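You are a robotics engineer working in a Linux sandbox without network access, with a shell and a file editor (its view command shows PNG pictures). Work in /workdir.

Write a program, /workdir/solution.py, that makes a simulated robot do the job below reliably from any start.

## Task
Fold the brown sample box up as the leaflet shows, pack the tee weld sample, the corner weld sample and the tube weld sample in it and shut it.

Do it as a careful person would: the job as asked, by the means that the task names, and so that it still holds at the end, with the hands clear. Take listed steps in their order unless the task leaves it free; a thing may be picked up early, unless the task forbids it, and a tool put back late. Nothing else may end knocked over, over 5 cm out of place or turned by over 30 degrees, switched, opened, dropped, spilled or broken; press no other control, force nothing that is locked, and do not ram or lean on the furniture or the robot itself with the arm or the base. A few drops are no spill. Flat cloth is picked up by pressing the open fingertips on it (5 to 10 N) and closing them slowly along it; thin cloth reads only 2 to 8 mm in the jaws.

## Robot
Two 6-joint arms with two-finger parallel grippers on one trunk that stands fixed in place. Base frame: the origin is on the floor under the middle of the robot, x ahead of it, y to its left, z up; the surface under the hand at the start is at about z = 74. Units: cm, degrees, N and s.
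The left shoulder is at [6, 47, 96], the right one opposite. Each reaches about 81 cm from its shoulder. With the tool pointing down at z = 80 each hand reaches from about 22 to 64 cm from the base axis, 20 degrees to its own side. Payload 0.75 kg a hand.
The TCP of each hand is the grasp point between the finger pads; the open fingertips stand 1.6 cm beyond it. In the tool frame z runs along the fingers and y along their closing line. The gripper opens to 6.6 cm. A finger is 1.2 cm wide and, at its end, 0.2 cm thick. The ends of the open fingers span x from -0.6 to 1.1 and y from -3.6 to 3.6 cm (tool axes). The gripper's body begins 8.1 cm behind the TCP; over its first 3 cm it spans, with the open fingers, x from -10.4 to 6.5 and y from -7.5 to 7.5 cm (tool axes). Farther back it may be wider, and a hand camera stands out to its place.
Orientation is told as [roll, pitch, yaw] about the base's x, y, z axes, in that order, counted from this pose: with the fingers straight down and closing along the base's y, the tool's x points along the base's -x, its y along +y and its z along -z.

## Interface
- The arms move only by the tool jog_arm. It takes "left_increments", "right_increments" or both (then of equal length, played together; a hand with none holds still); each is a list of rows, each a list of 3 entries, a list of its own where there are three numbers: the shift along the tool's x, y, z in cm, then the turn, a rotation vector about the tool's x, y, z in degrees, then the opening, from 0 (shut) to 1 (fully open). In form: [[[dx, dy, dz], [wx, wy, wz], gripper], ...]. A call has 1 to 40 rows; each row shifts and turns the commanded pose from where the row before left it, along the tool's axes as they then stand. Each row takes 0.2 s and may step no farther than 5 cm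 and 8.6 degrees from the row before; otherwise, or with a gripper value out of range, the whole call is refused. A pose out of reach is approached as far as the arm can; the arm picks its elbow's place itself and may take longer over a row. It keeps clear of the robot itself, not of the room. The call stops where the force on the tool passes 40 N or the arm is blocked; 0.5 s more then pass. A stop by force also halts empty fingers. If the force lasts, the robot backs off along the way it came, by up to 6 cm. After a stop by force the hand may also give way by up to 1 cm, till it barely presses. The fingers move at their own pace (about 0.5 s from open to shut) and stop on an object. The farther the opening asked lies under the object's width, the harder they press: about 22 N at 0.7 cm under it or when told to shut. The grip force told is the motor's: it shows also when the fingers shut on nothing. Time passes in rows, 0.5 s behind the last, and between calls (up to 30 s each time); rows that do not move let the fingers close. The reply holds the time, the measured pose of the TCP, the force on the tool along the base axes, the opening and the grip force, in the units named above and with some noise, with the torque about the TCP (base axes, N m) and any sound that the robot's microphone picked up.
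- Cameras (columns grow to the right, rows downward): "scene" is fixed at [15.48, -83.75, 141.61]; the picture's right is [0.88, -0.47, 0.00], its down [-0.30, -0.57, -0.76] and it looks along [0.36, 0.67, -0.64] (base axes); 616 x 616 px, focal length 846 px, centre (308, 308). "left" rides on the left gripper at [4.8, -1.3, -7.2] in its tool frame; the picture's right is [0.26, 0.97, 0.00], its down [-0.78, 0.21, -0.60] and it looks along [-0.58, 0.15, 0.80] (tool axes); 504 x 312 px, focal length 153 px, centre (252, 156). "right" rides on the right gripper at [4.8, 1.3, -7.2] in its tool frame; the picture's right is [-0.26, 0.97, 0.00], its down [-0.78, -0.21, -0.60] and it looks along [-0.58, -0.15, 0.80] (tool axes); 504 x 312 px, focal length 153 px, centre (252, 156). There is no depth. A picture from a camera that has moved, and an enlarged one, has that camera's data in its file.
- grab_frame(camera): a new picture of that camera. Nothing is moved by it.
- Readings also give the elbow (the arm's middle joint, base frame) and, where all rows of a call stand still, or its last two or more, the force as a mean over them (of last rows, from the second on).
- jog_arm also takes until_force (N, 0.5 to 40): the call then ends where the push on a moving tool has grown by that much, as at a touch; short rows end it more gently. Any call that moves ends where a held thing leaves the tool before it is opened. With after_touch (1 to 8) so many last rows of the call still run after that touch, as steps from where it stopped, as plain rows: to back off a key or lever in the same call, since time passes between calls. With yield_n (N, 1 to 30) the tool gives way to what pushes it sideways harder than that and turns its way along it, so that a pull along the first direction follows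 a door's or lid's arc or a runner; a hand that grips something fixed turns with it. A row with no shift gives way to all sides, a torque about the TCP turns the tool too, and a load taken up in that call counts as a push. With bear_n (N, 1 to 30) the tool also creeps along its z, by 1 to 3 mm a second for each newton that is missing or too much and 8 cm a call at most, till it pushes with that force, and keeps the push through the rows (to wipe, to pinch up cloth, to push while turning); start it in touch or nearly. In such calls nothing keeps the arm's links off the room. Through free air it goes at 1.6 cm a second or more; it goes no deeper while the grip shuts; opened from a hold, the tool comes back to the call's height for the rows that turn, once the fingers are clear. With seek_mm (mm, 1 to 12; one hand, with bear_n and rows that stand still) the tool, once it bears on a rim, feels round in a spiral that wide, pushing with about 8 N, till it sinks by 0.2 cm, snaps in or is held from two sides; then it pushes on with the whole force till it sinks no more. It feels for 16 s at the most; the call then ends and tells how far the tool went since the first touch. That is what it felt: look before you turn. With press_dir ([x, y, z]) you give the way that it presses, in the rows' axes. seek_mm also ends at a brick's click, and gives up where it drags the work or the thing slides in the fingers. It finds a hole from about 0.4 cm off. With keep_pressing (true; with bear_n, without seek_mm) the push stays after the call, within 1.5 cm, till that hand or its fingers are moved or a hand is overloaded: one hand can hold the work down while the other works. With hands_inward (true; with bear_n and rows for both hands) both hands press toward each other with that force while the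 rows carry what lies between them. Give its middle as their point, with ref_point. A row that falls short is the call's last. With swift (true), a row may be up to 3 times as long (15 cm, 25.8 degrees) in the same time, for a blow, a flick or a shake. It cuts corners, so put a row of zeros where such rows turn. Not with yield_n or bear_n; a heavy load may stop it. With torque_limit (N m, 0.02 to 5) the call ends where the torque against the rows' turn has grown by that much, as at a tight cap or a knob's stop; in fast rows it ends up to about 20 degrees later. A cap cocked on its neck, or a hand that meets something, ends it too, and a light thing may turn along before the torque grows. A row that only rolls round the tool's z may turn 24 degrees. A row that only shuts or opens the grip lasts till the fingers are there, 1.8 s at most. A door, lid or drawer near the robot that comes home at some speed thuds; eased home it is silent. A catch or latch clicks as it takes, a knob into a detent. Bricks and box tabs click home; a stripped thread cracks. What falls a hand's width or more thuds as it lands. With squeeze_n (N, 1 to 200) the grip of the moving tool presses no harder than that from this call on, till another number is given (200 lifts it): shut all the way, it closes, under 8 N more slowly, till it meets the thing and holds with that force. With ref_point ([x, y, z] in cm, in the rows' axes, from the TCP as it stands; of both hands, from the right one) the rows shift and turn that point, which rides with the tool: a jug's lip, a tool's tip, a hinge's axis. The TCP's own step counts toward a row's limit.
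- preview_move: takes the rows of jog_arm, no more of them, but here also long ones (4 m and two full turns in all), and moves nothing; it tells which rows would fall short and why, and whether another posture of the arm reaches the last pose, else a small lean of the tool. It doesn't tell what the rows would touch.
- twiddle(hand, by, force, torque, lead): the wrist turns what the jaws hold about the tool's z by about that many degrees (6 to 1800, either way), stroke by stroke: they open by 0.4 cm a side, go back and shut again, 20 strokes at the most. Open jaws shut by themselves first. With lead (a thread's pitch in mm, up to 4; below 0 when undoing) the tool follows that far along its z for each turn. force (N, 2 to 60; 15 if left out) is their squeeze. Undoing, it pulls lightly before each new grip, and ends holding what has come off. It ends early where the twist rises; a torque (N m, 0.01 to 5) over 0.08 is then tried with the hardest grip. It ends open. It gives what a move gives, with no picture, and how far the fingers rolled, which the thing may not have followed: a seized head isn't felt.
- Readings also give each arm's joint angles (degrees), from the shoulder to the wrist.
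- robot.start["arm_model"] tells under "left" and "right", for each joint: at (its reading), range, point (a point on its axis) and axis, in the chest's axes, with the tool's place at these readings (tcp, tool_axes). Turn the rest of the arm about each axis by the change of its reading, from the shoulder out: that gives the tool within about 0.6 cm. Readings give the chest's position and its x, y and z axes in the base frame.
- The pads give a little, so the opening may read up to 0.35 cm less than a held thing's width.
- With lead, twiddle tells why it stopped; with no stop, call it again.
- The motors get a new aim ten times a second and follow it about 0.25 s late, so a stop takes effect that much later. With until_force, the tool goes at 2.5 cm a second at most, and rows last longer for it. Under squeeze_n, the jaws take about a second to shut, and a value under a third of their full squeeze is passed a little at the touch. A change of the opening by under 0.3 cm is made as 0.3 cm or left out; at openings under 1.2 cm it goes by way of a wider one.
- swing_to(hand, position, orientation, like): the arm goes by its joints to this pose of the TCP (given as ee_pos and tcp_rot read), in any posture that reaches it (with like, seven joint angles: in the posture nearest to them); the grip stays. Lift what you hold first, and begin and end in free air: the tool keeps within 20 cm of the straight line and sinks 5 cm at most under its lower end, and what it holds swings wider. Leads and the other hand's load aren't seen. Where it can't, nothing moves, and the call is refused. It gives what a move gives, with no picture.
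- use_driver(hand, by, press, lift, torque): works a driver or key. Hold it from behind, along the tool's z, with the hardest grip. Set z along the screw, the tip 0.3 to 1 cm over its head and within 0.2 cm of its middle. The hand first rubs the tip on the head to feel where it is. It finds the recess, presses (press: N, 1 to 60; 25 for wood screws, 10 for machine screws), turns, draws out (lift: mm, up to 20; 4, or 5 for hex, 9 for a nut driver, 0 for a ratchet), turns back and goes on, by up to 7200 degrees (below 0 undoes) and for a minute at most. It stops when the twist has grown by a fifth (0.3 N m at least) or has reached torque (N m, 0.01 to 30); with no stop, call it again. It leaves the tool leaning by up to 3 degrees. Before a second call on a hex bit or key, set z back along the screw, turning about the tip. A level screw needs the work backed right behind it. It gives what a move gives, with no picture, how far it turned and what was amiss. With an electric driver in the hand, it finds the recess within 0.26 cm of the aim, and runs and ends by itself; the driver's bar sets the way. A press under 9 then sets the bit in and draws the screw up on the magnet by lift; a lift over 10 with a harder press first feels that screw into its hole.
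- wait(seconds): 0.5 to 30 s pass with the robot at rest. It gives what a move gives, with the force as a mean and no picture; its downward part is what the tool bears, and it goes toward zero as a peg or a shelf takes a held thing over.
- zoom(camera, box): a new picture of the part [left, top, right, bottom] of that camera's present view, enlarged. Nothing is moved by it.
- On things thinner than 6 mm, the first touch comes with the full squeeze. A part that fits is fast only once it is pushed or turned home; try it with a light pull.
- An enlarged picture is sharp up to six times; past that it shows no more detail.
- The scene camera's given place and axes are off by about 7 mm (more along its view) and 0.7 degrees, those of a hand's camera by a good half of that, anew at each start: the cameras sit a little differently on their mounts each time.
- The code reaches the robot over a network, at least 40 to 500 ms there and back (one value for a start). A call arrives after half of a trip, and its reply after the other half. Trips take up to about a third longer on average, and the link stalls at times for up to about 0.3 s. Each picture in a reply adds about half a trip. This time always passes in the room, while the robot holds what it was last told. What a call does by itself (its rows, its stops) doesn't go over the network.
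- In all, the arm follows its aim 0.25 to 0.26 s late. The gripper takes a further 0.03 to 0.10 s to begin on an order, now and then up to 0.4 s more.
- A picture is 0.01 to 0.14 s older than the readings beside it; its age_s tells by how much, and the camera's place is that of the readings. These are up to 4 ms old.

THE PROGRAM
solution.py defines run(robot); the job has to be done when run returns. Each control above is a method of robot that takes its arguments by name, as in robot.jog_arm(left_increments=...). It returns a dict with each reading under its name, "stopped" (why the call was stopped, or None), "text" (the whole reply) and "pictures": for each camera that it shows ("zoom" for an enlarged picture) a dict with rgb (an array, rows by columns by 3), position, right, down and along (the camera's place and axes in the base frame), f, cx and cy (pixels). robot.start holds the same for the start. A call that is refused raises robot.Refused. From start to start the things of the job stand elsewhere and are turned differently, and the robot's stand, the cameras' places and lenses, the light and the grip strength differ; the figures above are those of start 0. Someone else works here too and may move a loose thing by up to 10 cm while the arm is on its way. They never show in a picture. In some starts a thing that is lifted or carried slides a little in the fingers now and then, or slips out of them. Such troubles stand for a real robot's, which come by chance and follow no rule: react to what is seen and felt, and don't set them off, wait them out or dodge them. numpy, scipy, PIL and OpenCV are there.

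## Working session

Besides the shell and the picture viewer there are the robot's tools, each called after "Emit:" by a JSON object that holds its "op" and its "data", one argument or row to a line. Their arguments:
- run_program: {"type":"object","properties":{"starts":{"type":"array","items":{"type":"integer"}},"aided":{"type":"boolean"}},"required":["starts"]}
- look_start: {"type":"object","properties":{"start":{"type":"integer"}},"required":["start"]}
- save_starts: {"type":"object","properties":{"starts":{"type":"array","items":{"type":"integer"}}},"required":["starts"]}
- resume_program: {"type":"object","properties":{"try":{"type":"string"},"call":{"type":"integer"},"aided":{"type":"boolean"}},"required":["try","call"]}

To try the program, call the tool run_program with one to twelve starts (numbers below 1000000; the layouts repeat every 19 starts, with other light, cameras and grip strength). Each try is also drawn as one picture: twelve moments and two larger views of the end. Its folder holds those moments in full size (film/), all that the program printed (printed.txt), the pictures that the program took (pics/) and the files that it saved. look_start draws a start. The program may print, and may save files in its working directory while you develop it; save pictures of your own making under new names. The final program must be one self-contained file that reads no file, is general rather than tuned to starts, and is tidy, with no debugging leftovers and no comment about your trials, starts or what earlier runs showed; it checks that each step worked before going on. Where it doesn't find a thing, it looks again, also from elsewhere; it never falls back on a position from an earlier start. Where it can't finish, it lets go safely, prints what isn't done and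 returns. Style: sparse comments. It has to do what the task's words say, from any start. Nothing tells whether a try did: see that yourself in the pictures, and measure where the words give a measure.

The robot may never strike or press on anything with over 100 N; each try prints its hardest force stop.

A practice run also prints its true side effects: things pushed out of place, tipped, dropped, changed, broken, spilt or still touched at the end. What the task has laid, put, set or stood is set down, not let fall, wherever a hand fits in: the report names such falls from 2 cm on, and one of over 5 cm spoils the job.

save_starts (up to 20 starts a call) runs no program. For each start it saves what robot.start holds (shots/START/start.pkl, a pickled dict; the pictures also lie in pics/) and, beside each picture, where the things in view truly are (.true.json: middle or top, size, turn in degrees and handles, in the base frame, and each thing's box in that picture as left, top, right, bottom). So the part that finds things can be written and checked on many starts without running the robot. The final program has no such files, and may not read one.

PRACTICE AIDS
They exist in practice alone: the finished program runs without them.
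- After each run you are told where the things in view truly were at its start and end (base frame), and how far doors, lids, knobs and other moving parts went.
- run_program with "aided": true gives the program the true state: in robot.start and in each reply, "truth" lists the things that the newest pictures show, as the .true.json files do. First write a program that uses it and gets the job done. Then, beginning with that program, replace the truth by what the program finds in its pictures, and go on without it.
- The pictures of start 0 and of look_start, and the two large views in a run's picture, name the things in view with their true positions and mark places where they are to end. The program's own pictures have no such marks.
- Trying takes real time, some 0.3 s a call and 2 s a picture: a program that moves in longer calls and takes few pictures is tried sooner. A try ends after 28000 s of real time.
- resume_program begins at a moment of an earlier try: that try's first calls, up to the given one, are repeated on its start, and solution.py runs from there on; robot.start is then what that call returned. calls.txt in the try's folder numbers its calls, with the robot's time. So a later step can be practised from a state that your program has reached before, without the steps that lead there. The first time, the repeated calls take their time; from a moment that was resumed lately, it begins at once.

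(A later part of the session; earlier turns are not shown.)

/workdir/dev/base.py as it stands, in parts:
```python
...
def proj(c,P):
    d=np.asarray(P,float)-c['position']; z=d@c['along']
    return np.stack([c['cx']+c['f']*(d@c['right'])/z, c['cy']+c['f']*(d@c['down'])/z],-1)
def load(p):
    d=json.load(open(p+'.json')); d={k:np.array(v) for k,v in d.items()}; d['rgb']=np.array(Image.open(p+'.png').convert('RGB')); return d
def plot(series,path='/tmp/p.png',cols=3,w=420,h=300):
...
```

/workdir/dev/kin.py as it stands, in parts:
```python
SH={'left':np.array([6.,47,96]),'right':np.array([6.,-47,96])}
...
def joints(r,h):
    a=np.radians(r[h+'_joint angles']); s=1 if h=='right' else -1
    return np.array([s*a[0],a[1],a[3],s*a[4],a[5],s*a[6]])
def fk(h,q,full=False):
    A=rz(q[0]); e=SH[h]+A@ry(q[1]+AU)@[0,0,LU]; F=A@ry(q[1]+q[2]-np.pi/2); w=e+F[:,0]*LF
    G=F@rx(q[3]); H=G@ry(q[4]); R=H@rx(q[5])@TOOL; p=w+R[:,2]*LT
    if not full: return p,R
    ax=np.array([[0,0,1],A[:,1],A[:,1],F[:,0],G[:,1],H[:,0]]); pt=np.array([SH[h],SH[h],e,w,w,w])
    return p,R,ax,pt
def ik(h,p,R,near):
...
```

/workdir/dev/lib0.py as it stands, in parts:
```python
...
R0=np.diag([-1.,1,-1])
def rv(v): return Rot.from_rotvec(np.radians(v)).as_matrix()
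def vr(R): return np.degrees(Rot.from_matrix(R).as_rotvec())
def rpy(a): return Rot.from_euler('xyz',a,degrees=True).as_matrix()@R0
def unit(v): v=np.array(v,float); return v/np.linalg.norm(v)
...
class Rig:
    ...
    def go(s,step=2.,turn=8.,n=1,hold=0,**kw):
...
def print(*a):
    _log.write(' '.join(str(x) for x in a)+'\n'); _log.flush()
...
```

```bash
cd /workdir; cat > dev/t4.py <<'E'
exec(open('/workdir/dev/base.py').read())
from scipy.optimize import least_squares
D=pickle.load(open('/tmp/err.pkl','rb'))
def grav(h,q):
    p,R,ax,pt=fk(h,q,True); w=pt[3]; e=pt[2]
    ms=[(0.8,SH[h]+(e-SH[h])*.7,2),(0.73,(e+w)/2,3),(0.75,w+R[:,2]*8.5,5),(0.12,w+R[:,2]*9-R[:,0]*7,6)]
    ms=[(0.8,SH[h]+(e-SH[h])*.7,2),(0.73,(e+w)/2,3),(0.75,w+R[:,2]*8.5-R[:,0]*0.8,6)]
    return np.array([sum(np.cross((c-pt[j])/100,[0,0,-9.81*m])@ax[j] for m,c,n in ms if j<n) for j in range(6)])
for st in D:
  for h in ('left','right'):
    E=[e for e in D[st] if e['h']==h and e['dp'][2]<2]
    for e in E: e['g']=grav(h,e['q'])
    for mode in (0,1):
        def res(x,w=1):
            out=[]
            for e in E:
                dq=x[:6]+(x[12:18]*e['g']+x[18:24]*np.tanh(e['g']/[1,.1,.1,.03,.03,.01]))*mode
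                p,R=fk(h,e['q']+np.radians(dq)); p=p+R@x[6:9]; R=R@rv(x[9:12])
                out.append(np.r_[(p-e['p']-e['dp'])/.1,vr(R@(rv(e['dR'])@e['R']).T)/.25])
            return np.r_[np.ravel(out),x[:6]/3,x[6:9]/.3,x[9:12]/.4,x[12:]/2]
        s=least_squares(res,np.zeros(24),loss='soft_l1'); r=s.fun[:6*len(E)].reshape(-1,6)*np.array([.1]*3+[.25]*3)
        print(st,h,mode,'off',s.x[:6],'mount',s.x[6:12],*(['flex',s.x[13:18],'play',s.x[19:]] if mode else []),'rms',np.sqrt((r**2).mean(0)))
print(np.array([e['g'] for e in E]))
E
python3 dev/t4.py
```

```text
7 left 0 off [-1.43 -1.06  1.67  1.71 -3.06  0.91] mount [-0.21  0.74  0.59  0.72 -0.25  0.01] rms [0.08 0.18 0.13 0.33 0.32 0.34]
7 left 1 off [-1.42 -1.43  1.15  1.56 -3.01  1.09] mount [-0.25  0.73  0.7   0.73 -0.42  0.02] flex [ 0.11  0.04  1.11 -0.29  0.15] play [-0.6   0.49  0.05  0.08  0.15] rms [0.08 0.17 0.11 0.42 0.23 0.19]
7 right 0 off [ 1.79 -0.22  0.21 -3.48 -1.58 -0.9 ] mount [-0.59 -0.69  0.71  0.26 -0.37 -0.01] rms [0.05 0.08 0.09 0.15 0.14 0.15]
7 right 1 off [ 1.81  0.07 -0.23 -3.47 -1.53 -0.81] mount [-0.61 -0.7   0.69  0.25 -0.4  -0.01] flex [-0.04  0.18  0.18 -0.07 -0.17] play [ 0.03 -0.1   0.02 -0.05 -0.09] rms [0.06 0.07 0.09 0.18 0.14 0.14]
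16 left 0 off [-0.66  0.14  0.06  2.34  0.14  4.99] mount [-0.12 -0.02  0.28  0.03 -0.35  0.05] rms [0.07 0.05 0.08 0.17 0.15 0.11]
16 left 1 off [-0.66  0.4  -0.14  2.34  0.17  4.98] mount [-0.12 -0.02  0.26  0.07 -0.37  0.05] flex [-0.06  0.08 -0.16  0.68  0.05] play [ 0.17 -0.06  0.04 -0.12 -0.03] rms [0.07 0.05 0.06 0.18 0.14 0.11]
16 right 0 off [ 0.21 -0.79  1.05  1.17 -2.34  3.71] mount [-0.48 -0.02  0.6  -0.   -0.06  0.04] rms [0.13 0.22 0.12 1.21 0.21 0.16]
16 right 1 off [ 0.22 -0.48 -0.09  1.22 -2.36  3.71] mount [-0.5  -0.01  0.6   0.03 -0.09  0.04] flex [-0.02  0.43  0.75 -0.19 -0.14] play [-0.21 -0.04 -0.04 -0.08 -0.07] rms [0.12 0.18 0.13 1.27 0.2  0.14]
[[ 0.    6.44  3.   -0.16  0.12  0.02]
 [ 0.    8.41  3.16 -0.07  0.12  0.01]
 [ 0.    7.11  3.15 -0.01  0.37  0.01]
 [ 0.    7.41  3.09 -0.14  0.24  0.01]
 [ 0.    7.42  2.69 -0.12  0.   -0.  ]
 [ 0.    6.25  3.05 -0.17  0.19  0.02]
 [ 0.    7.62  2.94 -0.02  0.03  0.  ]
 [ 0.    5.74  2.33  0.17 -0.07  0.02]
 [ 0.    7.09  2.85  0.26  0.02  0.02]
 [ 0.    6.25  2.51  0.18  0.02 -0.  ]
 [ 0.    6.17  2.83  0.21  0.06 -0.01]
 [ 0.    7.12  2.89  0.21  0.05  0.03]
 [ 0.    7.47  3.24 -0.08  0.19  0.02]
 [ 0.    8.48  3.23 -0.05  0.    0.  ]]
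```

```bash
cd /workdir; cat > dev/t5.py <<'E'
exec(open('/workdir/dev/base.py').read())
ims=[]
for st in (0,2,7,16,12,17):
  for h in ('left','right'):
    r=pickle.load(open(f'shots/{st}/start.pkl','rb')); c=r['pictures'][h]; p,R=np.array(r[h+'_ee_pos']),rpy(r[h+'_tcp_rot'])
    im=(255*(c['rgb'][85:185,160:350]/255.)**.55).astype(np.uint8); im=cv2.resize(im,None,fx=3,fy=3,interpolation=cv2.INTER_CUBIC)
    for y in (-3.3,3.3):
        for x in (-.35,.85):
            u=(proj(c,p+R@[x,y,1.6])-[160,85])*3; cv2.circle(im,(int(u[0]),int(u[1])),2,(255,0,0),-1)
    ims.append(im)
Image.fromarray(np.vstack([np.hstack(ims[i:i+3]) for i in range(0,12,3)])).save('/tmp/m.png')
E
python3 dev/t5.py
```

```text
(no output)
```

View /tmp/m.png

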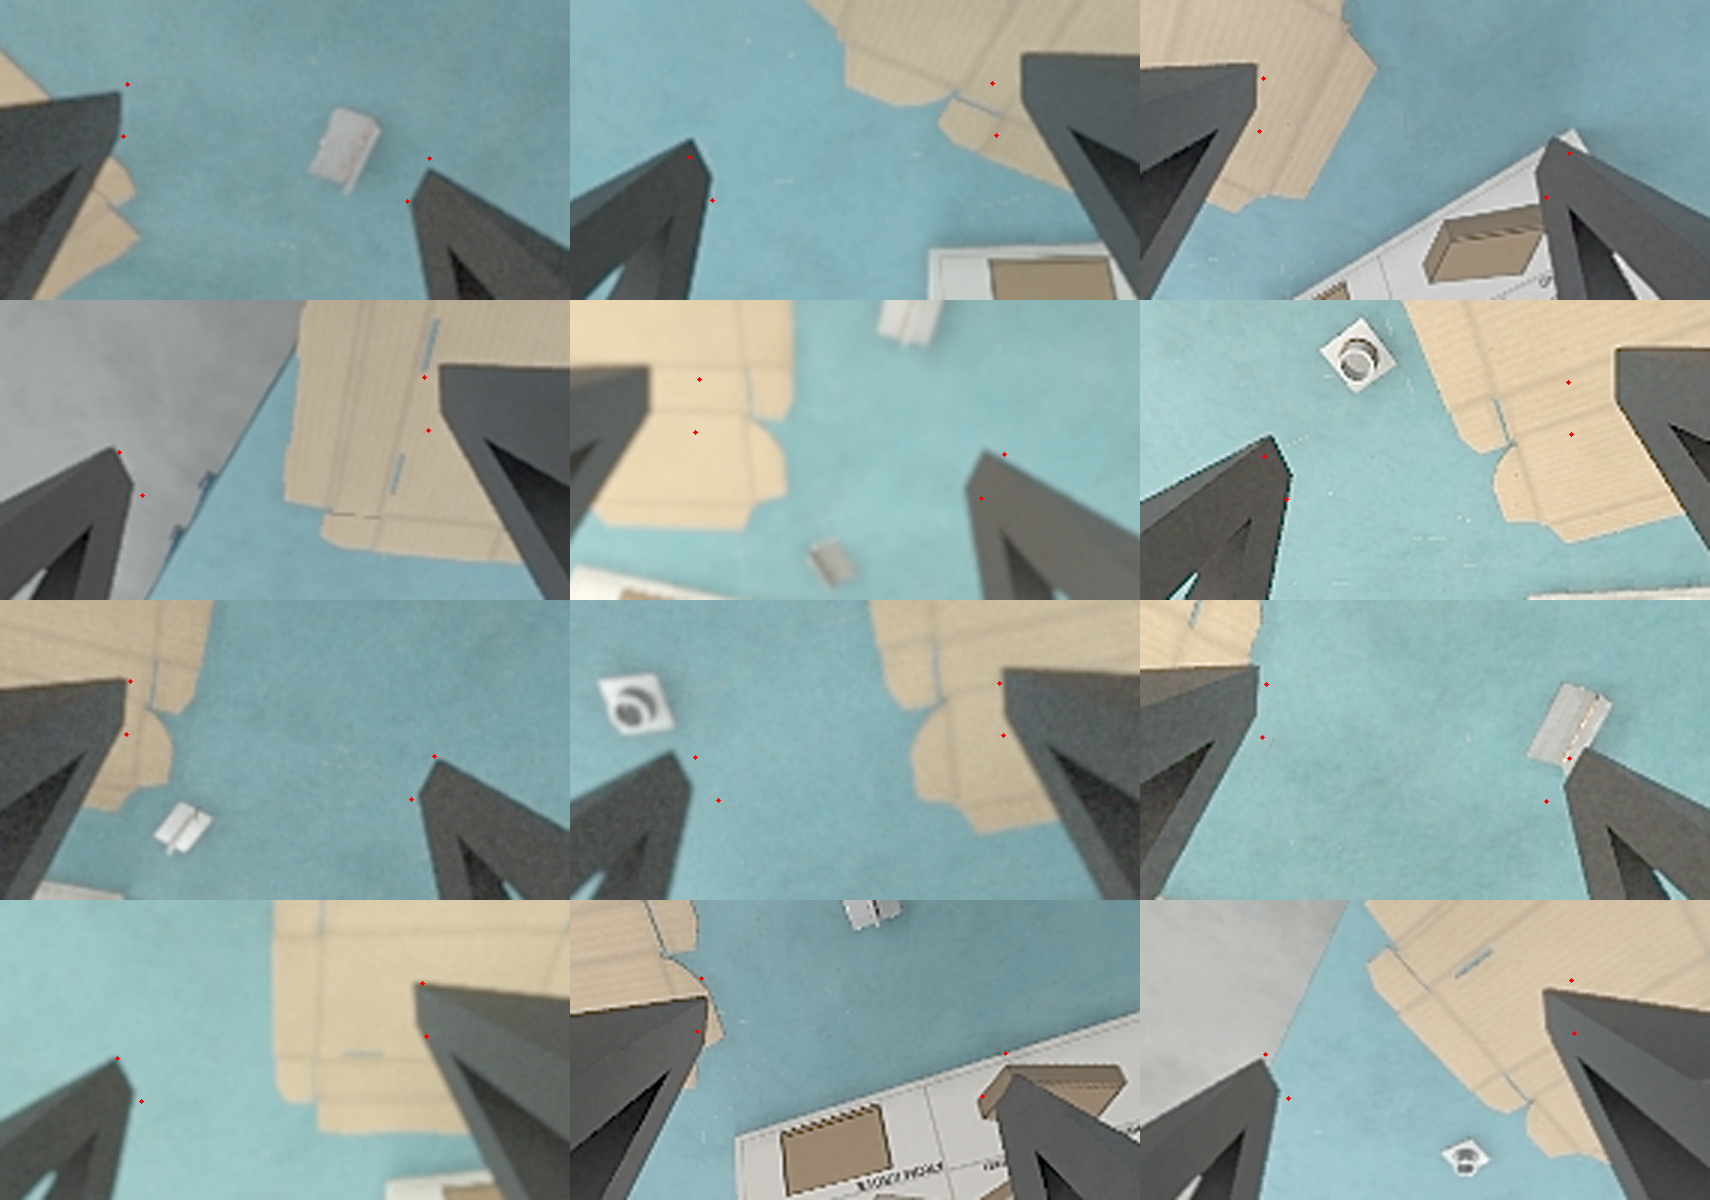

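```bash
cd /workdir; cat > dev/t6.py <<'E'
exec(open('/workdir/dev/base.py').read())
from scipy.optimize import least_squares
from scipy.ndimage import map_coordinates
M={(7,'left'):[-0.21,0.74,0.59,0.72,-0.25,0.01],(7,'right'):[-0.59,-0.69,0.71,0.26,-0.37,0],(16,'left'):[-0.12,-0.02,0.28,0.03,-0.35,0.05],(16,'right'):[-0.48,-0.02,0.6,0,-0.06,0.04]}
obs=[];ims=[]
for (st,h),m in M.items():
    L=[e for e in pickle.load(open(f'runs/008_start{st}/cal.pkl','rb'))['log'] if e['pic'] is not None and e['h']==h]
    cp=[];cR=[]
    for e in L:
        c=e['pic']; p,R=np.array(e['r'][h+'_ee_pos']),rpy(e['r'][h+'_tcp_rot']); cp.append(R.T@(c['position']-p)); cR.append(R.T@np.stack([c['right'],c['down'],c['along']],1))
    cR=Rot.from_matrix(cR).mean().as_matrix(); print(h,np.mean(cp,0).round(3).tolist(),np.std(cp,0),cR.round(4).tolist())
    Rm=rv(m[3:]); A=Rm@cR; cam=dict(position=m[:3]+Rm@np.mean(cp,0),right=A[:,0],down=A[:,1],along=A[:,2],f=153.4,cx=252,cy=156)
    im=np.mean([e['pic']['rgb'][...,1] for e in L if e['r'][h+'_finger_gap']>6],0).astype(np.float32)
    big=cv2.resize(im[90:190,160:350],None,fx=5,fy=5,interpolation=cv2.INTER_CUBIC); big=np.dstack([np.clip(big*1.6,0,255).astype(np.uint8)]*3)
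    for y in (-3.3,3.3):
        u=proj(cam,[[0.95,y,1.55],[0.0,y,1.55],[2.,y*1.45,-2.5],[-1.5,y,-2.5]])
        lines=[]
        for a,b,t0,t1,oth in ((u[0],u[2],.05,.4,u[1]),(u[0],u[1],.25,.75,u[2]),(u[1],u[3],.1,.8,u[0])):
            for it in range(3):
                t=unit(b-a); n=t[::-1]*[1,-1]; n*=-np.sign((oth-a)@n); P=a+np.outer(np.linspace(t0,t1,15),b-a); ss=np.arange(-6,6.01,.1)
                g=P[:,None]+ss[None,:,None]*n-.5; v=map_coordinates(im,[g[...,1],g[...,0]],order=3); gr=v[:,10:]-v[:,:-10]
                Q=P+np.outer(ss[gr.argmax(1)+5],n); mu=Q.mean(0); d=np.linalg.svd(Q-mu)[2][0]; a,b=mu+d*((a-mu)@d),mu+d*((b-mu)@d)
            lines.append(np.cross([*a,1],[*b,1]))
            for q in Q: cv2.circle(big,tuple(((q-[160,90])*5).astype(int).tolist()),1,(0,255,0),-1)
        cs=[np.cross(lines[0],lines[1]),np.cross(lines[1],lines[2])]; cs=[c[:2]/c[2] for c in cs]
        obs.append((cam,np.sign(y),cs,lines))
        for q in cs: cv2.circle(big,tuple(((q-[160,90])*5).astype(int).tolist()),2,(255,0,0),-1)
    ims.append(big)
def res(x): return np.ravel([proj(c,[[x[0],s*x[1],x[2]],[x[3],s*x[1],x[4]]])-cs for c,s,cs,_ in obs])
s=least_squares(res,[1,3.3,1.6,0,1.6]); print(s.x,s.fun.reshape(-1,4))
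def res2(x):
    o=[]
    for c,s,cs,l in obs:
        for P,k in (([x[0],s*x[1],-1.],0),([x[2],s*x[3],-1.],2)): o.append(np.r_[proj(c,P),1]@l[k]/np.hypot(*l[k][:2]))
    return o
s=least_squares(res2,[2,4,-1,3.3]); print(s.x,s.fun)
Image.fromarray(np.vstack([np.hstack(ims[:2]),np.hstack(ims[2:])])).resize((1330,700)).save('/tmp/m.png')
E
python3 dev/t6.py
```

```text
left [4.838, -1.333, -7.246] [0.07 0.03 0.03] [[0.2555, -0.7758, -0.5769], [0.9668, 0.2056, 0.1518], [0.0008, -0.5966, 0.8026]]
right [4.876, 1.249, -7.302] [0.04 0.04 0.02] [[-0.2557, -0.7757, -0.577], [0.9668, -0.2046, -0.1534], [0.0009, -0.597, 0.8022]]
left [4.826, -1.355, -7.266] [0.06 0.03 0.03] [[0.2553, -0.7758, -0.5771], [0.9669, 0.205, 0.1522], [0.0002, -0.5968, 0.8024]]
right [4.887, 1.249, -7.304] [0.05 0.06 0.03] [[-0.2561, -0.7755, -0.577], [0.9666, -0.2053, -0.1532], [0.0004, -0.597, 0.8022]]
[ 0.96  3.27  1.62 -0.06  1.61] [[ 0.74  1.06  0.6   1.4 ]
 [ 0.43  0.71  0.32  1.24]
 [ 0.29  0.53  0.14  0.24]
 [ 0.02  1.06  0.25  0.91]
 [ 0.39 -0.25  0.95 -1.06]
 [ 1.59 -1.25  1.55 -1.31]
 [ 0.89 -1.05  1.16 -0.45]
 [ 1.   -0.87  0.88 -0.95]]
[ 1.52  4.31 -0.96  3.51] [-1.47 -1.11  0.73 -0.03 -0.66 -0.24  0.96  0.39 -0.05 -0.57 -2.62 -2.1   0.22 -1.19 -1.47 -1.58]
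```

View /tmp/m.png

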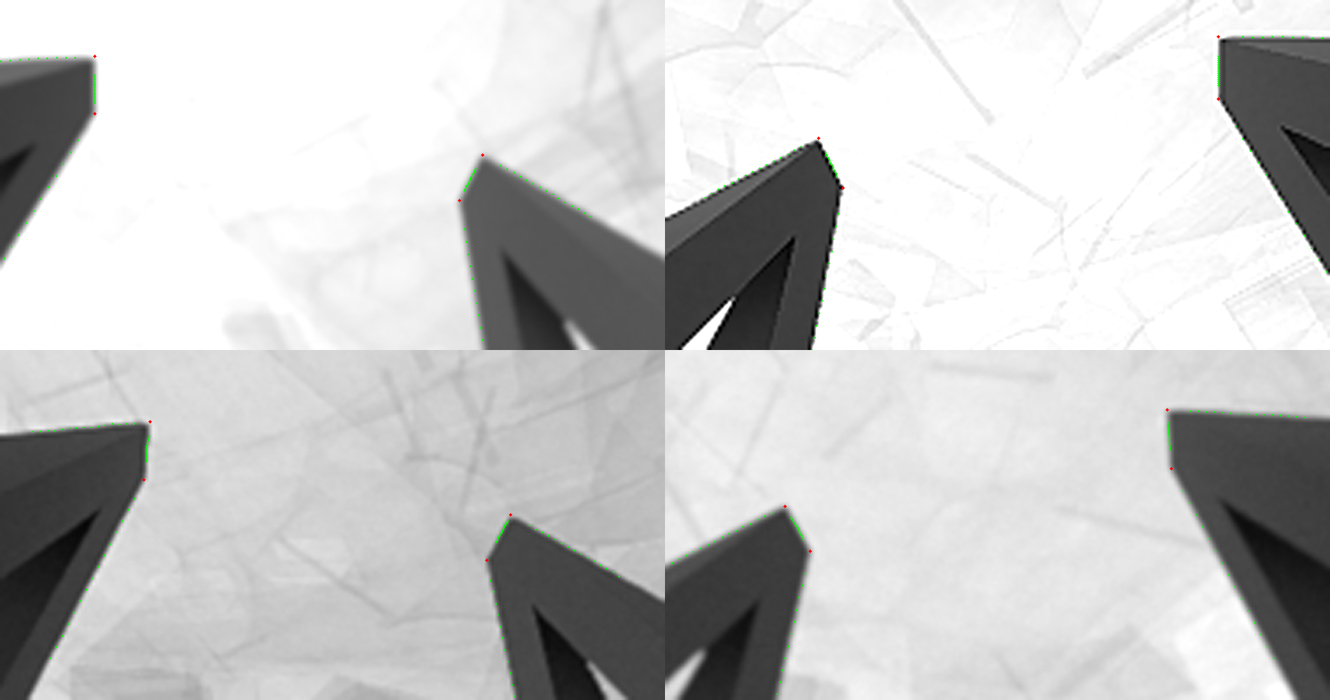

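```bash
cd /workdir; cat > dev/e5.py <<'E'
def run(robot):
    g=Rig(robot); rng=np.random.default_rng(int(robot.start['left_ee_pos'][0]*10)); LOG=[]
    def rec(): LOG.append(dict(cmd=dict(g.cmd),r={k:v for k,v in g.r.items() if k not in('truth','pictures','text')}))
    g.r=robot.swing_to(hand='left',position=[30,22,98],orientation=[0,0,0]); g.cmd['left']=(np.array([30.,22,98]),R0); print(g.r['text'])
    qs={h:joints(g.r,h) for h in SH}
    for n in range(12):
        T={}
        for h in SH:
            s=1 if h=='left' else -1
            while True:
                Q=rv([-s*rng.uniform(0,42),rng.uniform(-35,15),0])@rv([0,0,rng.uniform(-70,70)])@R0
                P=np.array([rng.uniform(28,44),s*rng.uniform(9,24),rng.uniform(83,92)])
                q2=ik(h,P,Q,qs[h])
                if q2 is None or q2[1]>1.1 or abs(q2[4])<0.4 or abs(q2[3])>2.8 or abs(q2[5])>2.8 or q2[2]<0.3: continue
                qs[h]=q2; T[h]=(P,Q); break
        g.go(**T,step=2); rec()
        for k in range(10):
            g.go(**{h:fk(h,qs[h]+np.radians(rng.normal(size=6)*[1.5,1.5,2,3,3,3])) for h in SH},n=(3,8)[k%2]); rec()
    pickle.dump(LOG,open('cal.pkl','wb'))
E
cat dev/lib0.py dev/kin.py dev/e5.py > solution.py
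cat > dev/t7.py <<'E'
exec(open('/workdir/dev/base.py').read())
for h in SH:
    A=[];B=[]
    for st in range(19):
        r=pickle.load(open(f'shots/{st}/start.pkl','rb')); c=r['pictures'][h]; p,R=np.array(r[h+'_ee_pos']),rpy(r[h+'_tcp_rot'])
        A.append(R.T@(c['position']-p)); B.append(R.T@np.stack([c['right'],c['down'],c['along']],1))
    print(h,np.mean(A,0).round(3).tolist(),np.std(A,0),np.mean(B,0).round(4).tolist())
print([pickle.load(open(f'shots/{st}/start.pkl','rb'))['left_tcp_rot'] for st in range(19)])
E
python3 dev/t7.py
```

```text
left [4.85, -1.307, -7.286] [0.05 0.06 0.02] [[0.2561, -0.7756, -0.577], [0.9666, 0.2059, 0.1524], [0.0006, -0.5967, 0.8024]]
right [4.863, 1.275, -7.277] [0.06 0.06 0.02] [[-0.2557, -0.7756, -0.577], [0.9668, -0.205, -0.1529], [0.0003, -0.597, 0.8023]]
[[1.3, 0.7, -0.3], [0.8, 0.9, 0.0], [0.8, 1.0, 0.0], [0.5, 0.9, -0.1], [0.5, 1.1, -0.2], [1.0, 0.8, -0.2], [0.7, 0.9, -0.2], [1.0, 0.8, -0.2], [0.9, 0.9, -0.2], [1.1, 0.8, -0.5], [0.2, 1.0, -0.2], [0.2, 1.2, -0.1], [0.9, 1.0, -0.2], [1.2, 0.7, -0.3], [0.9, 0.7, -0.2], [1.1, 0.6, -0.2], [0.9, 0.8, -0.1], [0.4, 1.0, -0.1], [0.5, 1.0, 0.0]]
```

Emit:
{"op": "run_program", "data": {
  "starts": [7,16]
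}}

```text
start 7: the program ran to its end; ended at 246 s after 133 calls; force stops 0; side effects: none; picture: runs/009_start7/film.png
truly, at the start (base frame, cm): brown sample box middle [38.4, -0.5, 74.1], turned -80.0 degrees; tee weld sample middle [34.2, 21.3, 75.0], turned 0.0 degrees; brown sample box inside top [38.6, -0.5, 74.3], turned -80.0 degrees; corner weld sample middle [62.2, 21.0, 75.0], turned -143.0 degrees; tube weld sample middle [40.5, -18.0, 75.0], turned -156.0 degrees; brown sample box right front ear middle [32.8, -12.8, 74.1], turned to -0.0 degrees (shut 90.0, open 0.0); brown sample box right side middle [40.5, -11.4, 74.1], turned to 0.0 degrees (shut 90.0, open 0.0); brown sample box front wall middle [30.9, -1.9, 74.1], turned to -0.0 degrees (shut 90.0, open 0.0); brown sample box wall top middle [28.7, -2.3, 74.1], turned to -0.0 degrees (shut 90.0, open 0.0); brown sample box inner wall middle [26.5, -2.7, 74.1], turned to -0.0 degrees (shut 90.0, open 0.0); brown sample box right back ear middle [47.9, -10.0, 74.1], turned to 0.0 degrees (shut 90.0, open 0.0); brown sample box left front ear middle [28.8, 9.0, 74.1], turned to -0.0 degrees (shut 90.0, open 0.0); brown sample box left side middle [36.4, 10.4, 74.1], turned to 0.0 degrees (shut 90.0, open 0.0); brown sample box back wall middle [45.9, 0.9, 74.1], turned to -0.0 degrees (shut 90.0, open 0.0); brown sample box left back ear middle [43.8, 11.8, 74.1], turned to 0.0 degrees (shut 90.0, open 0.0); brown sample box right lid wing middle [55.0, -7.7, 74.1], turned to 0.0 degrees (shut 90.0, open 0.0)
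truly, at the end (base frame, cm): brown sample box middle [38.4, -0.5, 74.1], turned -80.0 degrees; tee weld sample middle [34.2, 21.3, 75.0], turned 0.0 degrees; brown sample box inside top [38.6, -0.5, 74.3], turned -80.0 degrees; corner weld sample middle [62.2, 21.0, 75.0], turned -143.0 degrees; tube weld sample middle [40.5, -18.0, 75.0], turned -156.0 degrees; brown sample box right side middle [40.5, -11.4, 74.1], turned to 0.0 degrees (shut 90.0, open 0.0); brown sample box right back ear middle [47.9, -10.0, 74.1], turned to 0.0 degrees (shut 90.0, open 0.0); brown sample box left front ear middle [28.8, 9.0, 74.1], turned to -0.0 degrees (shut 90.0, open 0.0); brown sample box right front ear middle [32.8, -12.8, 74.1], turned to -0.0 degrees (shut 90.0, open 0.0); brown sample box left side middle [36.4, 10.4, 74.1], turned to 0.0 degrees (shut 90.0, open 0.0); brown sample box back wall middle [45.9, 0.9, 74.1], turned to -0.0 degrees (shut 90.0, open 0.0); brown sample box right lid wing middle [55.0, -7.7, 74.1], turned to 0.0 degrees (shut 90.0, open 0.0); brown sample box front wall middle [30.9, -1.9, 74.1], turned to -0.0 degrees (shut 90.0, open 0.0); brown sample box wall top middle [28.7, -2.3, 74.1], turned to -0.0 degrees (shut 90.0, open 0.0); brown sample box lid middle [52.9, 2.2, 74.1], turned to -0.0 degrees (shut 90.0, open 0.0); brown sample box left back ear middle [43.8, 11.8, 74.1], turned to 0.0 degrees (shut 90.0, open 0.0)
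truly, parts that move: brown sample box right front ear turns from 90 (shut) to 0 (open) degrees: -0 at the start, -0 to -0 on the way, -0 at the end; brown sample box right side turns from 90 (shut) to 0 (open) degrees: 0 at the start, 0 to 0 on the way, 0 at the end; brown sample box front wall turns from 90 (shut) to 0 (open) degrees: -0 at the start, -0 to -0 on the way, -0 at the end; brown sample box wall top turns from 90 (shut) to 0 (open) degrees: -0 at the start, -0 to -0 on the way, -0 at the end; brown sample box inner wall turns from 90 (shut) to 0 (open) degrees: -0 at the start, -0 to -0 on the way, -0 at the end; brown sample box right back ear turns from 90 (shut) to 0 (open) degrees: 0 at the start, 0 to 0 on the way, 0 at the end; brown sample box left front ear turns from 90 (shut) to 0 (open) degrees: -0 at the start, -0 to -0 on the way, -0 at the end; brown sample box left side turns from 90 (shut) to 0 (open) degrees: 0 at the start, 0 to 0 on the way, 0 at the end

start 16: the program ran to its end; ended at 242 s after 133 calls; force stops 0; side effects: none; picture: runs/009_start16/film.png
truly, at the start (base frame, cm): brown sample box middle [34.3, 2.6, 74.1], turned -97.0 degrees; tee weld sample middle [59.3, 14.1, 75.0], turned 152.0 degrees; brown sample box inside top [34.4, 2.6, 74.3], turned -97.0 degrees; corner weld sample middle [28.6, 19.8, 75.0], turned -7.0 degrees; tube weld sample middle [36.2, -28.5, 75.0], turned 78.0 degrees; brown sample box right side middle [33.0, -8.4, 74.1], turned to 0.0 degrees (shut 90.0, open 0.0); brown sample box right back ear middle [40.5, -9.3, 74.1], turned to 0.0 degrees (shut 90.0, open 0.0); brown sample box right front ear middle [25.3, -7.5, 74.1], turned to -0.0 degrees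 (shut 90.0, open 0.0); brown sample box right lid wing middle [48.0, -9.2, 74.1], turned to 0.0 degrees (shut 90.0, open 0.0); brown sample box back wall middle [41.8, 1.7, 74.1], turned to -0.0 degrees (shut 90.0, open 0.0); brown sample box front wall middle [26.7, 3.5, 74.1], turned to -0.0 degrees (shut 90.0, open 0.0); brown sample box wall top middle [24.4, 3.7, 74.1], turned to -0.0 degrees (shut 90.0, open 0.0); brown sample box inner wall middle [22.2, 4.0, 74.1], turned to -0.0 degrees (shut 90.0, open 0.0); brown sample box lid middle [48.9, 0.9, 74.1], turned to -0.0 degrees (shut 90.0, open 0.0); brown sample box left front ear middle [27.8, 14.5, 74.1], turned to -0.0 degrees (shut 90.0, open 0.0); brown sample box left side middle [35.5, 13.6, 74.1], turned to 0.0 degrees (shut 90.0, open 0.0)
truly, at the end (base frame, cm): brown sample box middle [34.3, 2.6, 74.1], turned -97.0 degrees; tee weld sample middle [59.3, 14.1, 75.0], turned 152.0 degrees; brown sample box inside top [34.4, 2.6, 74.3], turned -97.0 degrees; corner weld sample middle [28.6, 19.8, 75.0], turned -7.0 degrees; tube weld sample middle [36.2, -28.5, 75.0], turned 78.0 degrees; brown sample box left side middle [35.5, 13.6, 74.1], turned to 0.0 degrees (shut 90.0, open 0.0); brown sample box left back ear middle [43.0, 12.7, 74.1], turned to 0.0 degrees (shut 90.0, open 0.0); brown sample box right back ear middle [40.5, -9.3, 74.1], turned to 0.0 degrees (shut 90.0, open 0.0); brown sample box right lid wing middle [48.0, -9.2, 74.1], turned to 0.0 degrees (shut 90.0, open 0.0); brown sample box left front ear middle [27.8, 14.5, 74.1], turned to -0.0 degrees (shut 90.0, open 0.0); brown sample box left lid wing middle [50.3, 10.9, 74.1], turned to 0.0 degrees (shut 90.0, open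 0.0); brown sample box right side middle [33.0, -8.4, 74.1], turned to 0.0 degrees (shut 90.0, open 0.0); brown sample box back wall middle [41.8, 1.7, 74.1], turned to -0.0 degrees (shut 90.0, open 0.0); brown sample box lid middle [48.9, 0.9, 74.1], turned to -0.0 degrees (shut 90.0, open 0.0); brown sample box front wall middle [26.7, 3.5, 74.1], turned to -0.0 degrees (shut 90.0, open 0.0); brown sample box right front ear middle [25.3, -7.5, 74.1], turned to -0.0 degrees (shut 90.0, open 0.0)
truly, parts that move: brown sample box right side turns from 90 (shut) to 0 (open) degrees: 0 at the start, 0 to 0 on the way, 0 at the end; brown sample box right back ear turns from 90 (shut) to 0 (open) degrees: 0 at the start, 0 to 0 on the way, 0 at the end; brown sample box right front ear turns from 90 (shut) to 0 (open) degrees: -0 at the start, -0 to -0 on the way, -0 at the end; brown sample box right lid wing turns from 90 (shut) to 0 (open) degrees: 0 at the start, 0 to 0 on the way, 0 at the end; brown sample box back wall turns from 90 (shut) to 0 (open) degrees: -0 at the start, -0 to -0 on the way, -0 at the end; brown sample box front wall turns from 90 (shut) to 0 (open) degrees: -0 at the start, -0 to -0 on the way, -0 at the end; brown sample box wall top turns from 90 (shut) to 0 (open) degrees: -0 at the start, -0 to -0 on the way, -0 at the end; brown sample box inner wall turns from 90 (shut) to 0 (open) degrees: -0 at the start, -0 to -0 on the way, -0 at the end
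```

```bash
cd /workdir; head -3 runs/009_start7/log.txt; cat >> dev/kin.py <<'E'
def jac(h,q):
    p,R,ax,pt=fk(h,q,True); return np.r_[np.cross(ax,p-pt).T,ax.T]
def grav(h,q):
    p,R,ax,pt=fk(h,q,True); w=pt[3]; e=pt[2]
    ms=[(0.8,SH[h]+(e-SH[h])*.7,2),(0.73,(e+w)/2,3),(0.75,w+R[:,2]*8.5-R[:,0]*0.8,6)]
    return np.array([sum(np.cross((c-pt[j])/100,[0,0,-9.81*m])@ax[j] for m,c,n in ms if j<n) for j in range(6)])
E
cat > dev/t8.py <<'E'
exec(open('/workdir/dev/base.py').read())
S=[[] for _ in range(18)]
for st in (7,16):
  L=pickle.load(open(f'/workdir/runs/009_start{st}/cal.pkl','rb'))
  for h in ('left','right'):
    D=[];E=[];TT=[];G=[];prev=None
    for e in L:
        r=e['r']; q0=joints(r,h); q=ik(h,np.array(r[h+'_ee_pos']),rpy(r[h+'_tcp_rot']),q0); qc=ik(h,*e['cmd'][h],q0)
        if qc is None or q is None: prev=None; continue
        if prev is not None: D.append(np.degrees(qc-prev)); E.append(np.degrees(qc-q)); TT.append(jac(h,q).T@np.r_[np.array(r[h+'_wrist_force'])/100,r[h+'_ft_torque']]); G.append(grav(h,q))
        prev=q
    D=np.array(D);E=np.array(E);TT=np.array(TT);G=np.array(G)
    o=[]
    for j in range(6):
        S[j].append((np.clip(D[:,j],-5,5),np.clip(E[:,j],-2,2))); S[6+j].append((np.clip(E[:,j],-2,2),TT[:,j])); m=np.abs(D[:,j])>2; S[12+j].append((G[m,j],np.clip(E[m,j],-2,2)))
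        hi=E[D[:,j]>1.5,j]; lo=E[D[:,j]<-2,j]
        o.append(f'{np.median(lo):.2f}({lo.std():.2f}) {np.median(hi):.2f}({hi.std():.2f})')
    print(st,h,' | '.join(o))
plot([(f'j{j%6}',S[j]) for j in range(18)],cols=6,w=330,h=270)
E
python3 dev/t8.py
```

```text
clock: 1.3
left_ee_pos: [29.94, 21.95, 97.27]
left_tcp_rot: [1.1, 1.2, -0.2]
7 left -0.11(0.10) 0.38(0.14) | -1.40(0.28) -0.20(0.12) | -1.02(0.16) 0.04(0.23) | -0.23(0.31) 0.14(0.25) | -0.30(0.24) 0.10(0.24) | -0.43(0.37) 0.14(0.28)
7 right -0.32(0.11) 0.20(0.11) | -0.70(0.33) 0.54(0.18) | -0.37(0.27) 0.56(0.29) | -0.18(0.27) 0.24(0.34) | -0.42(0.24) 0.05(0.20) | -0.35(0.33) 0.24(0.33)
16 left -0.29(0.11) 0.24(0.15) | -1.67(0.27) -0.43(0.18) | -0.85(0.24) 0.18(0.21) | -0.61(0.31) -0.33(0.34) | -0.13(0.27) 0.12(0.22) | -0.09(0.27) 0.49(0.44)
16 right -0.33(0.20) 0.17(0.14) | -0.44(0.27) 0.74(0.26) | -1.12(0.31) -0.04(0.37) | -0.56(0.34) -0.19(0.37) | -0.01(0.27) 0.33(0.25) | -0.03(0.32) 0.52(0.36)
```

View /tmp/p.png

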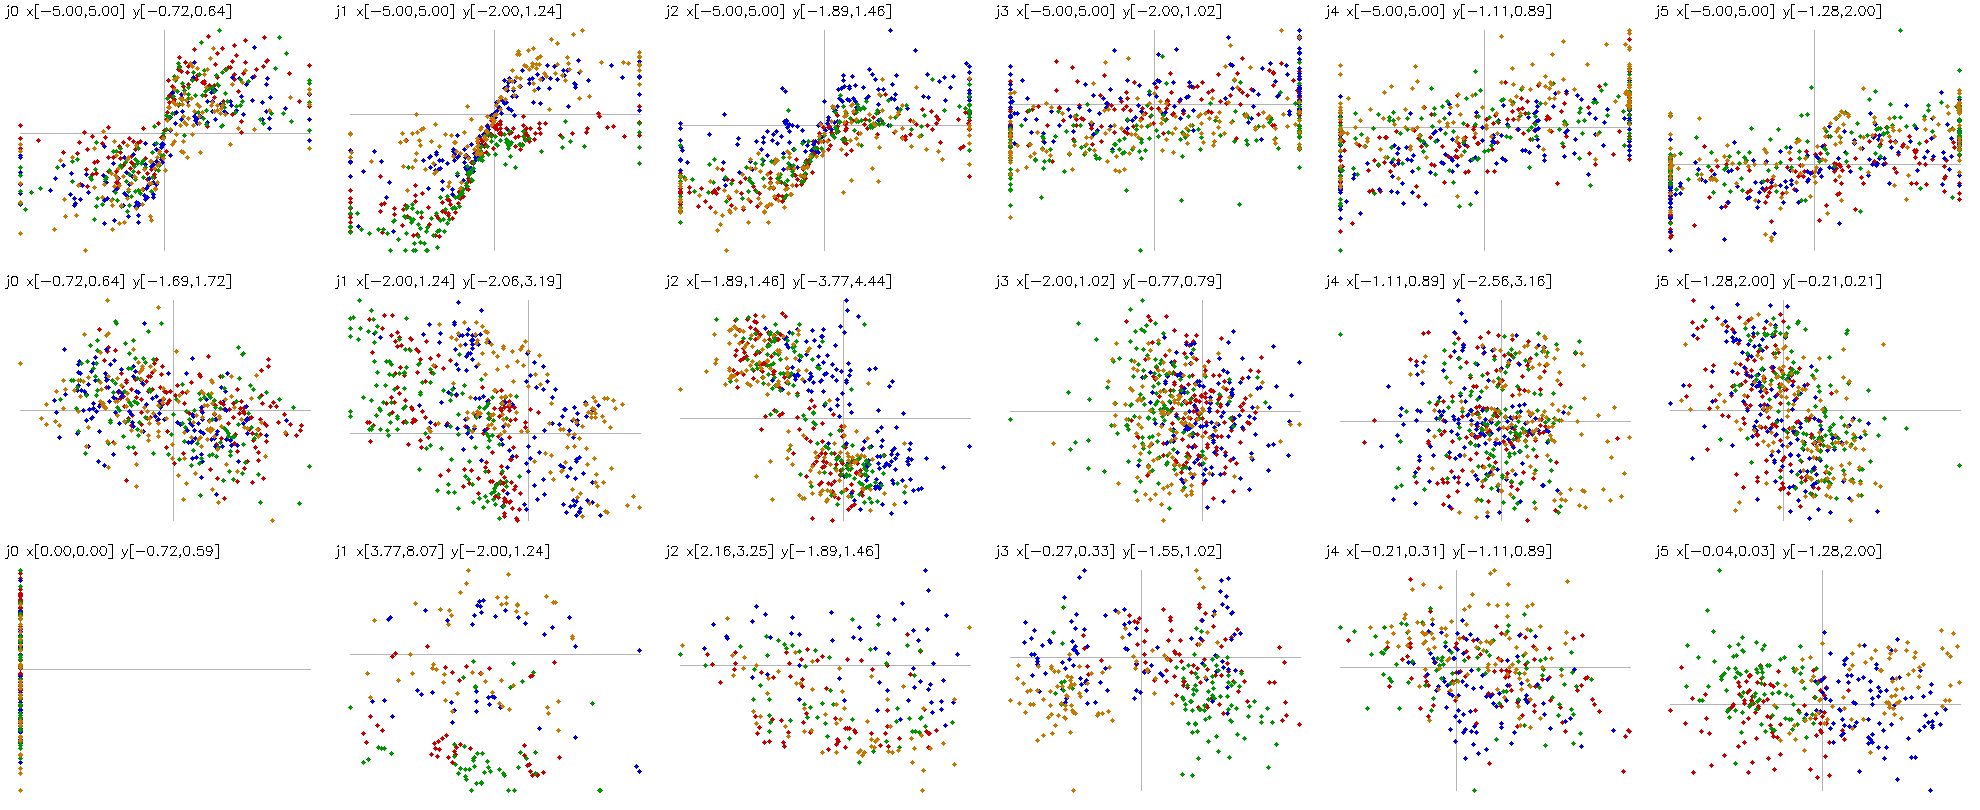

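```bash
cd /workdir; cat > dev/t9.py <<'E'
exec(open('/workdir/dev/base.py').read())
from scipy.optimize import least_squares
for st in (7,16):
  L=pickle.load(open(f'/workdir/runs/009_start{st}/cal.pkl','rb'))
  for h in ('left','right'):
    Q=[];C=[]
    for e in L:
        r=e['r']; q0=joints(r,h); Q.append(ik(h,np.array(r[h+'_ee_pos']),rpy(r[h+'_tcp_rot']),q0)); C.append(ik(h,*e['cmd'][h],q0))
    Q=np.degrees(Q);C=np.degrees(C); G=np.array([grav(h,np.radians(q)) for q in Q]); J=[jac(h,np.radians(q)) for q in Q]
    idx=[i for i in range(1,len(Q)) if i%11>1]
    def pred(x,i):
        mid=x[:6]+x[12:18]*(G[i]-G.mean(0)); w=x[6:12]+x[18:24]*(np.abs(G[i])-np.abs(G).mean(0)); return np.clip(Q[i-1],C[i]-mid-w,C[i]-mid+w)
    s=least_squares(lambda x:np.r_[np.ravel([pred(x,i)-Q[i] for i in idx]),x[12:]*.3],np.r_[np.zeros(6),np.ones(6)*.3,np.zeros(12)])
    R=s.fun[:-12].reshape(-1,6); X=np.array([J[i]@np.radians(r) for i,r in zip(idx,R)])
    print(st,h,'mid',s.x[:6],'w',s.x[6:12],'g',s.x[13:15],s.x[19:21],'rms',R.std(0),'cart',X[:,:3].std(0),[X[np.array(idx)%11%2==k,:3].std().round(3) for k in (0,1)])
    if st==16 and h=='left':
        for i in range(23,44): print(i,C[i]-C[i-1],C[i]-Q[i])
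E
python3 dev/t9.py
```

```text
7 left mid [ 0.1  -0.86 -0.49 -0.04 -0.09 -0.2 ] w [0.26 0.61 0.47 0.11 0.14 0.22] g [-0.14 -0.05] [0.07 0.1 ] rms [0.11 0.11 0.17 0.25 0.22 0.33] cart [0.09 0.08 0.08] [np.float64(0.083), np.float64(0.088)]
7 right mid [-0.08 -0.19  0.17  0.07 -0.18 -0.1 ] w [0.26 0.65 0.42 0.19 0.16 0.29] g [-0.22  0.15] [0.04 0.15] rms [0.11 0.13 0.25 0.3  0.22 0.31] cart [0.09 0.09 0.11] [np.float64(0.095), np.float64(0.101)]
16 left mid [-0.01 -1.03 -0.34 -0.47 -0.    0.28] w [0.26 0.63 0.43 0.14 0.11 0.25] g [-0.15 -0.16] [0.1  0.01] rms [0.12 0.16 0.22 0.34 0.24 0.38] cart [0.08 0.08 0.13] [np.float64(0.091), np.float64(0.107)]
23 [ 0.93 -0.86 -0.91  3.29  2.66  7.6 ] [ 0.21 -1.69 -0.73  0.3  -0.02  0.14]
24 [  1.81  -0.3    0.07  -4.19  -3.65 -13.95] [ 0.18 -1.73 -0.57 -0.44 -0.34 -0.3 ]
25 [-2.61  0.34  0.24  3.19  2.08  3.92] [-0.53 -1.37 -0.33  0.33  0.1  -0.36]
26 [-0.83 -1.27  1.08 -3.92  1.54  2.87] [-0.18 -1.62  0.18 -0.62 -0.11  0.48]
27 [-1.11  1.93 -0.31  0.42 -3.27 -0.93] [-0.48 -0.29 -0.35  0.17 -0.27 -0.53]
28 [ 3.76  1.23 -1.05  0.08 -1.2   2.12] [ 0.08 -0.45 -1.11  0.66  0.19 -0.71]
29 [-4.9  -0.69  2.69  1.26  3.81  1.39] [-0.47 -1.15 -0.03  0.    0.34 -0.03]
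30 [ 3.08 -1.69 -0.39  5.54 -4.74 -0.55] [ 0.17 -1.33 -0.46 -0.61 -0.43  0.37]
31 [ 1.14  1.81 -2.13 -7.47  6.8  -1.56] [ 0.23 -0.4  -0.84 -0.73  0.04  0.02]
32 [ 2.63 -2.73  2.56 -2.92 -8.47 -4.12] [ 0.32 -1.51  0.03 -0.77 -0.16  0.4 ]
33 [ -1.35  11.85 -18.5   30.41  42.66   6.64] [-0.36 -0.49 -0.76  0.03  0.32  0.32]
34 [-1.13 -0.31 -0.5   3.04  2.5  -3.22] [-0.45 -0.96 -0.57 -0.14  0.03 -0.4 ]
35 [ 0.17 -0.04  2.   -2.64 -2.32  3.56] [-0.07 -1.02  0.37 -0.52 -0.37  0.56]
36 [ 3.46  0.8  -2.2   1.45 -4.54  3.06] [ 0.06 -0.59 -0.54 -0.39 -0.39  0.32]
37 [-5.13  1.78  2.79 -4.86 12.03  2.04] [-0.26 -0.36  0.01 -0.56  0.37  0.46]
38 [ 4.61 -2.    0.53  1.72 -4.9  -5.65] [ 0.07 -2.08  0.46 -0.16 -0.37 -0.13]
39 [-2.08 -1.42  4.83  5.11 -1.02 -2.81] [-0.27 -1.58  0.18 -0.12  0.09  0.11]
40 [ 1.99 -0.   -6.39 -5.09 -0.8  -0.92] [ 0.26 -1.56 -0.3  -0.39 -0.21 -0.04]
41 [-3.44  1.93 -1.86  4.34  4.8   2.16] [-0.3  -0.74 -0.51 -0.25  0.28  0.52]
42 [ 0.77 -3.59  2.69 -3.55 -5.65  5.02] [ 0.43 -1.76  0.39 -0.79 -0.13  0.81]
43 [-0.48  0.6  -3.8  -0.17  0.94  0.74] [-0.13 -1.1  -0.79 -0.21  0.01  0.41]
16 right mid [-0.08  0.09 -0.54 -0.32  0.17  0.18] w [0.25 0.62 0.46 0.19 0.17 0.3 ] g [-0.11 -0.37] [0.12 0.13] rms [0.15 0.2  0.31 0.26 0.26 0.34] cart [0.13 0.1  0.12] [np.float64(0.114), np.float64(0.122)]
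```

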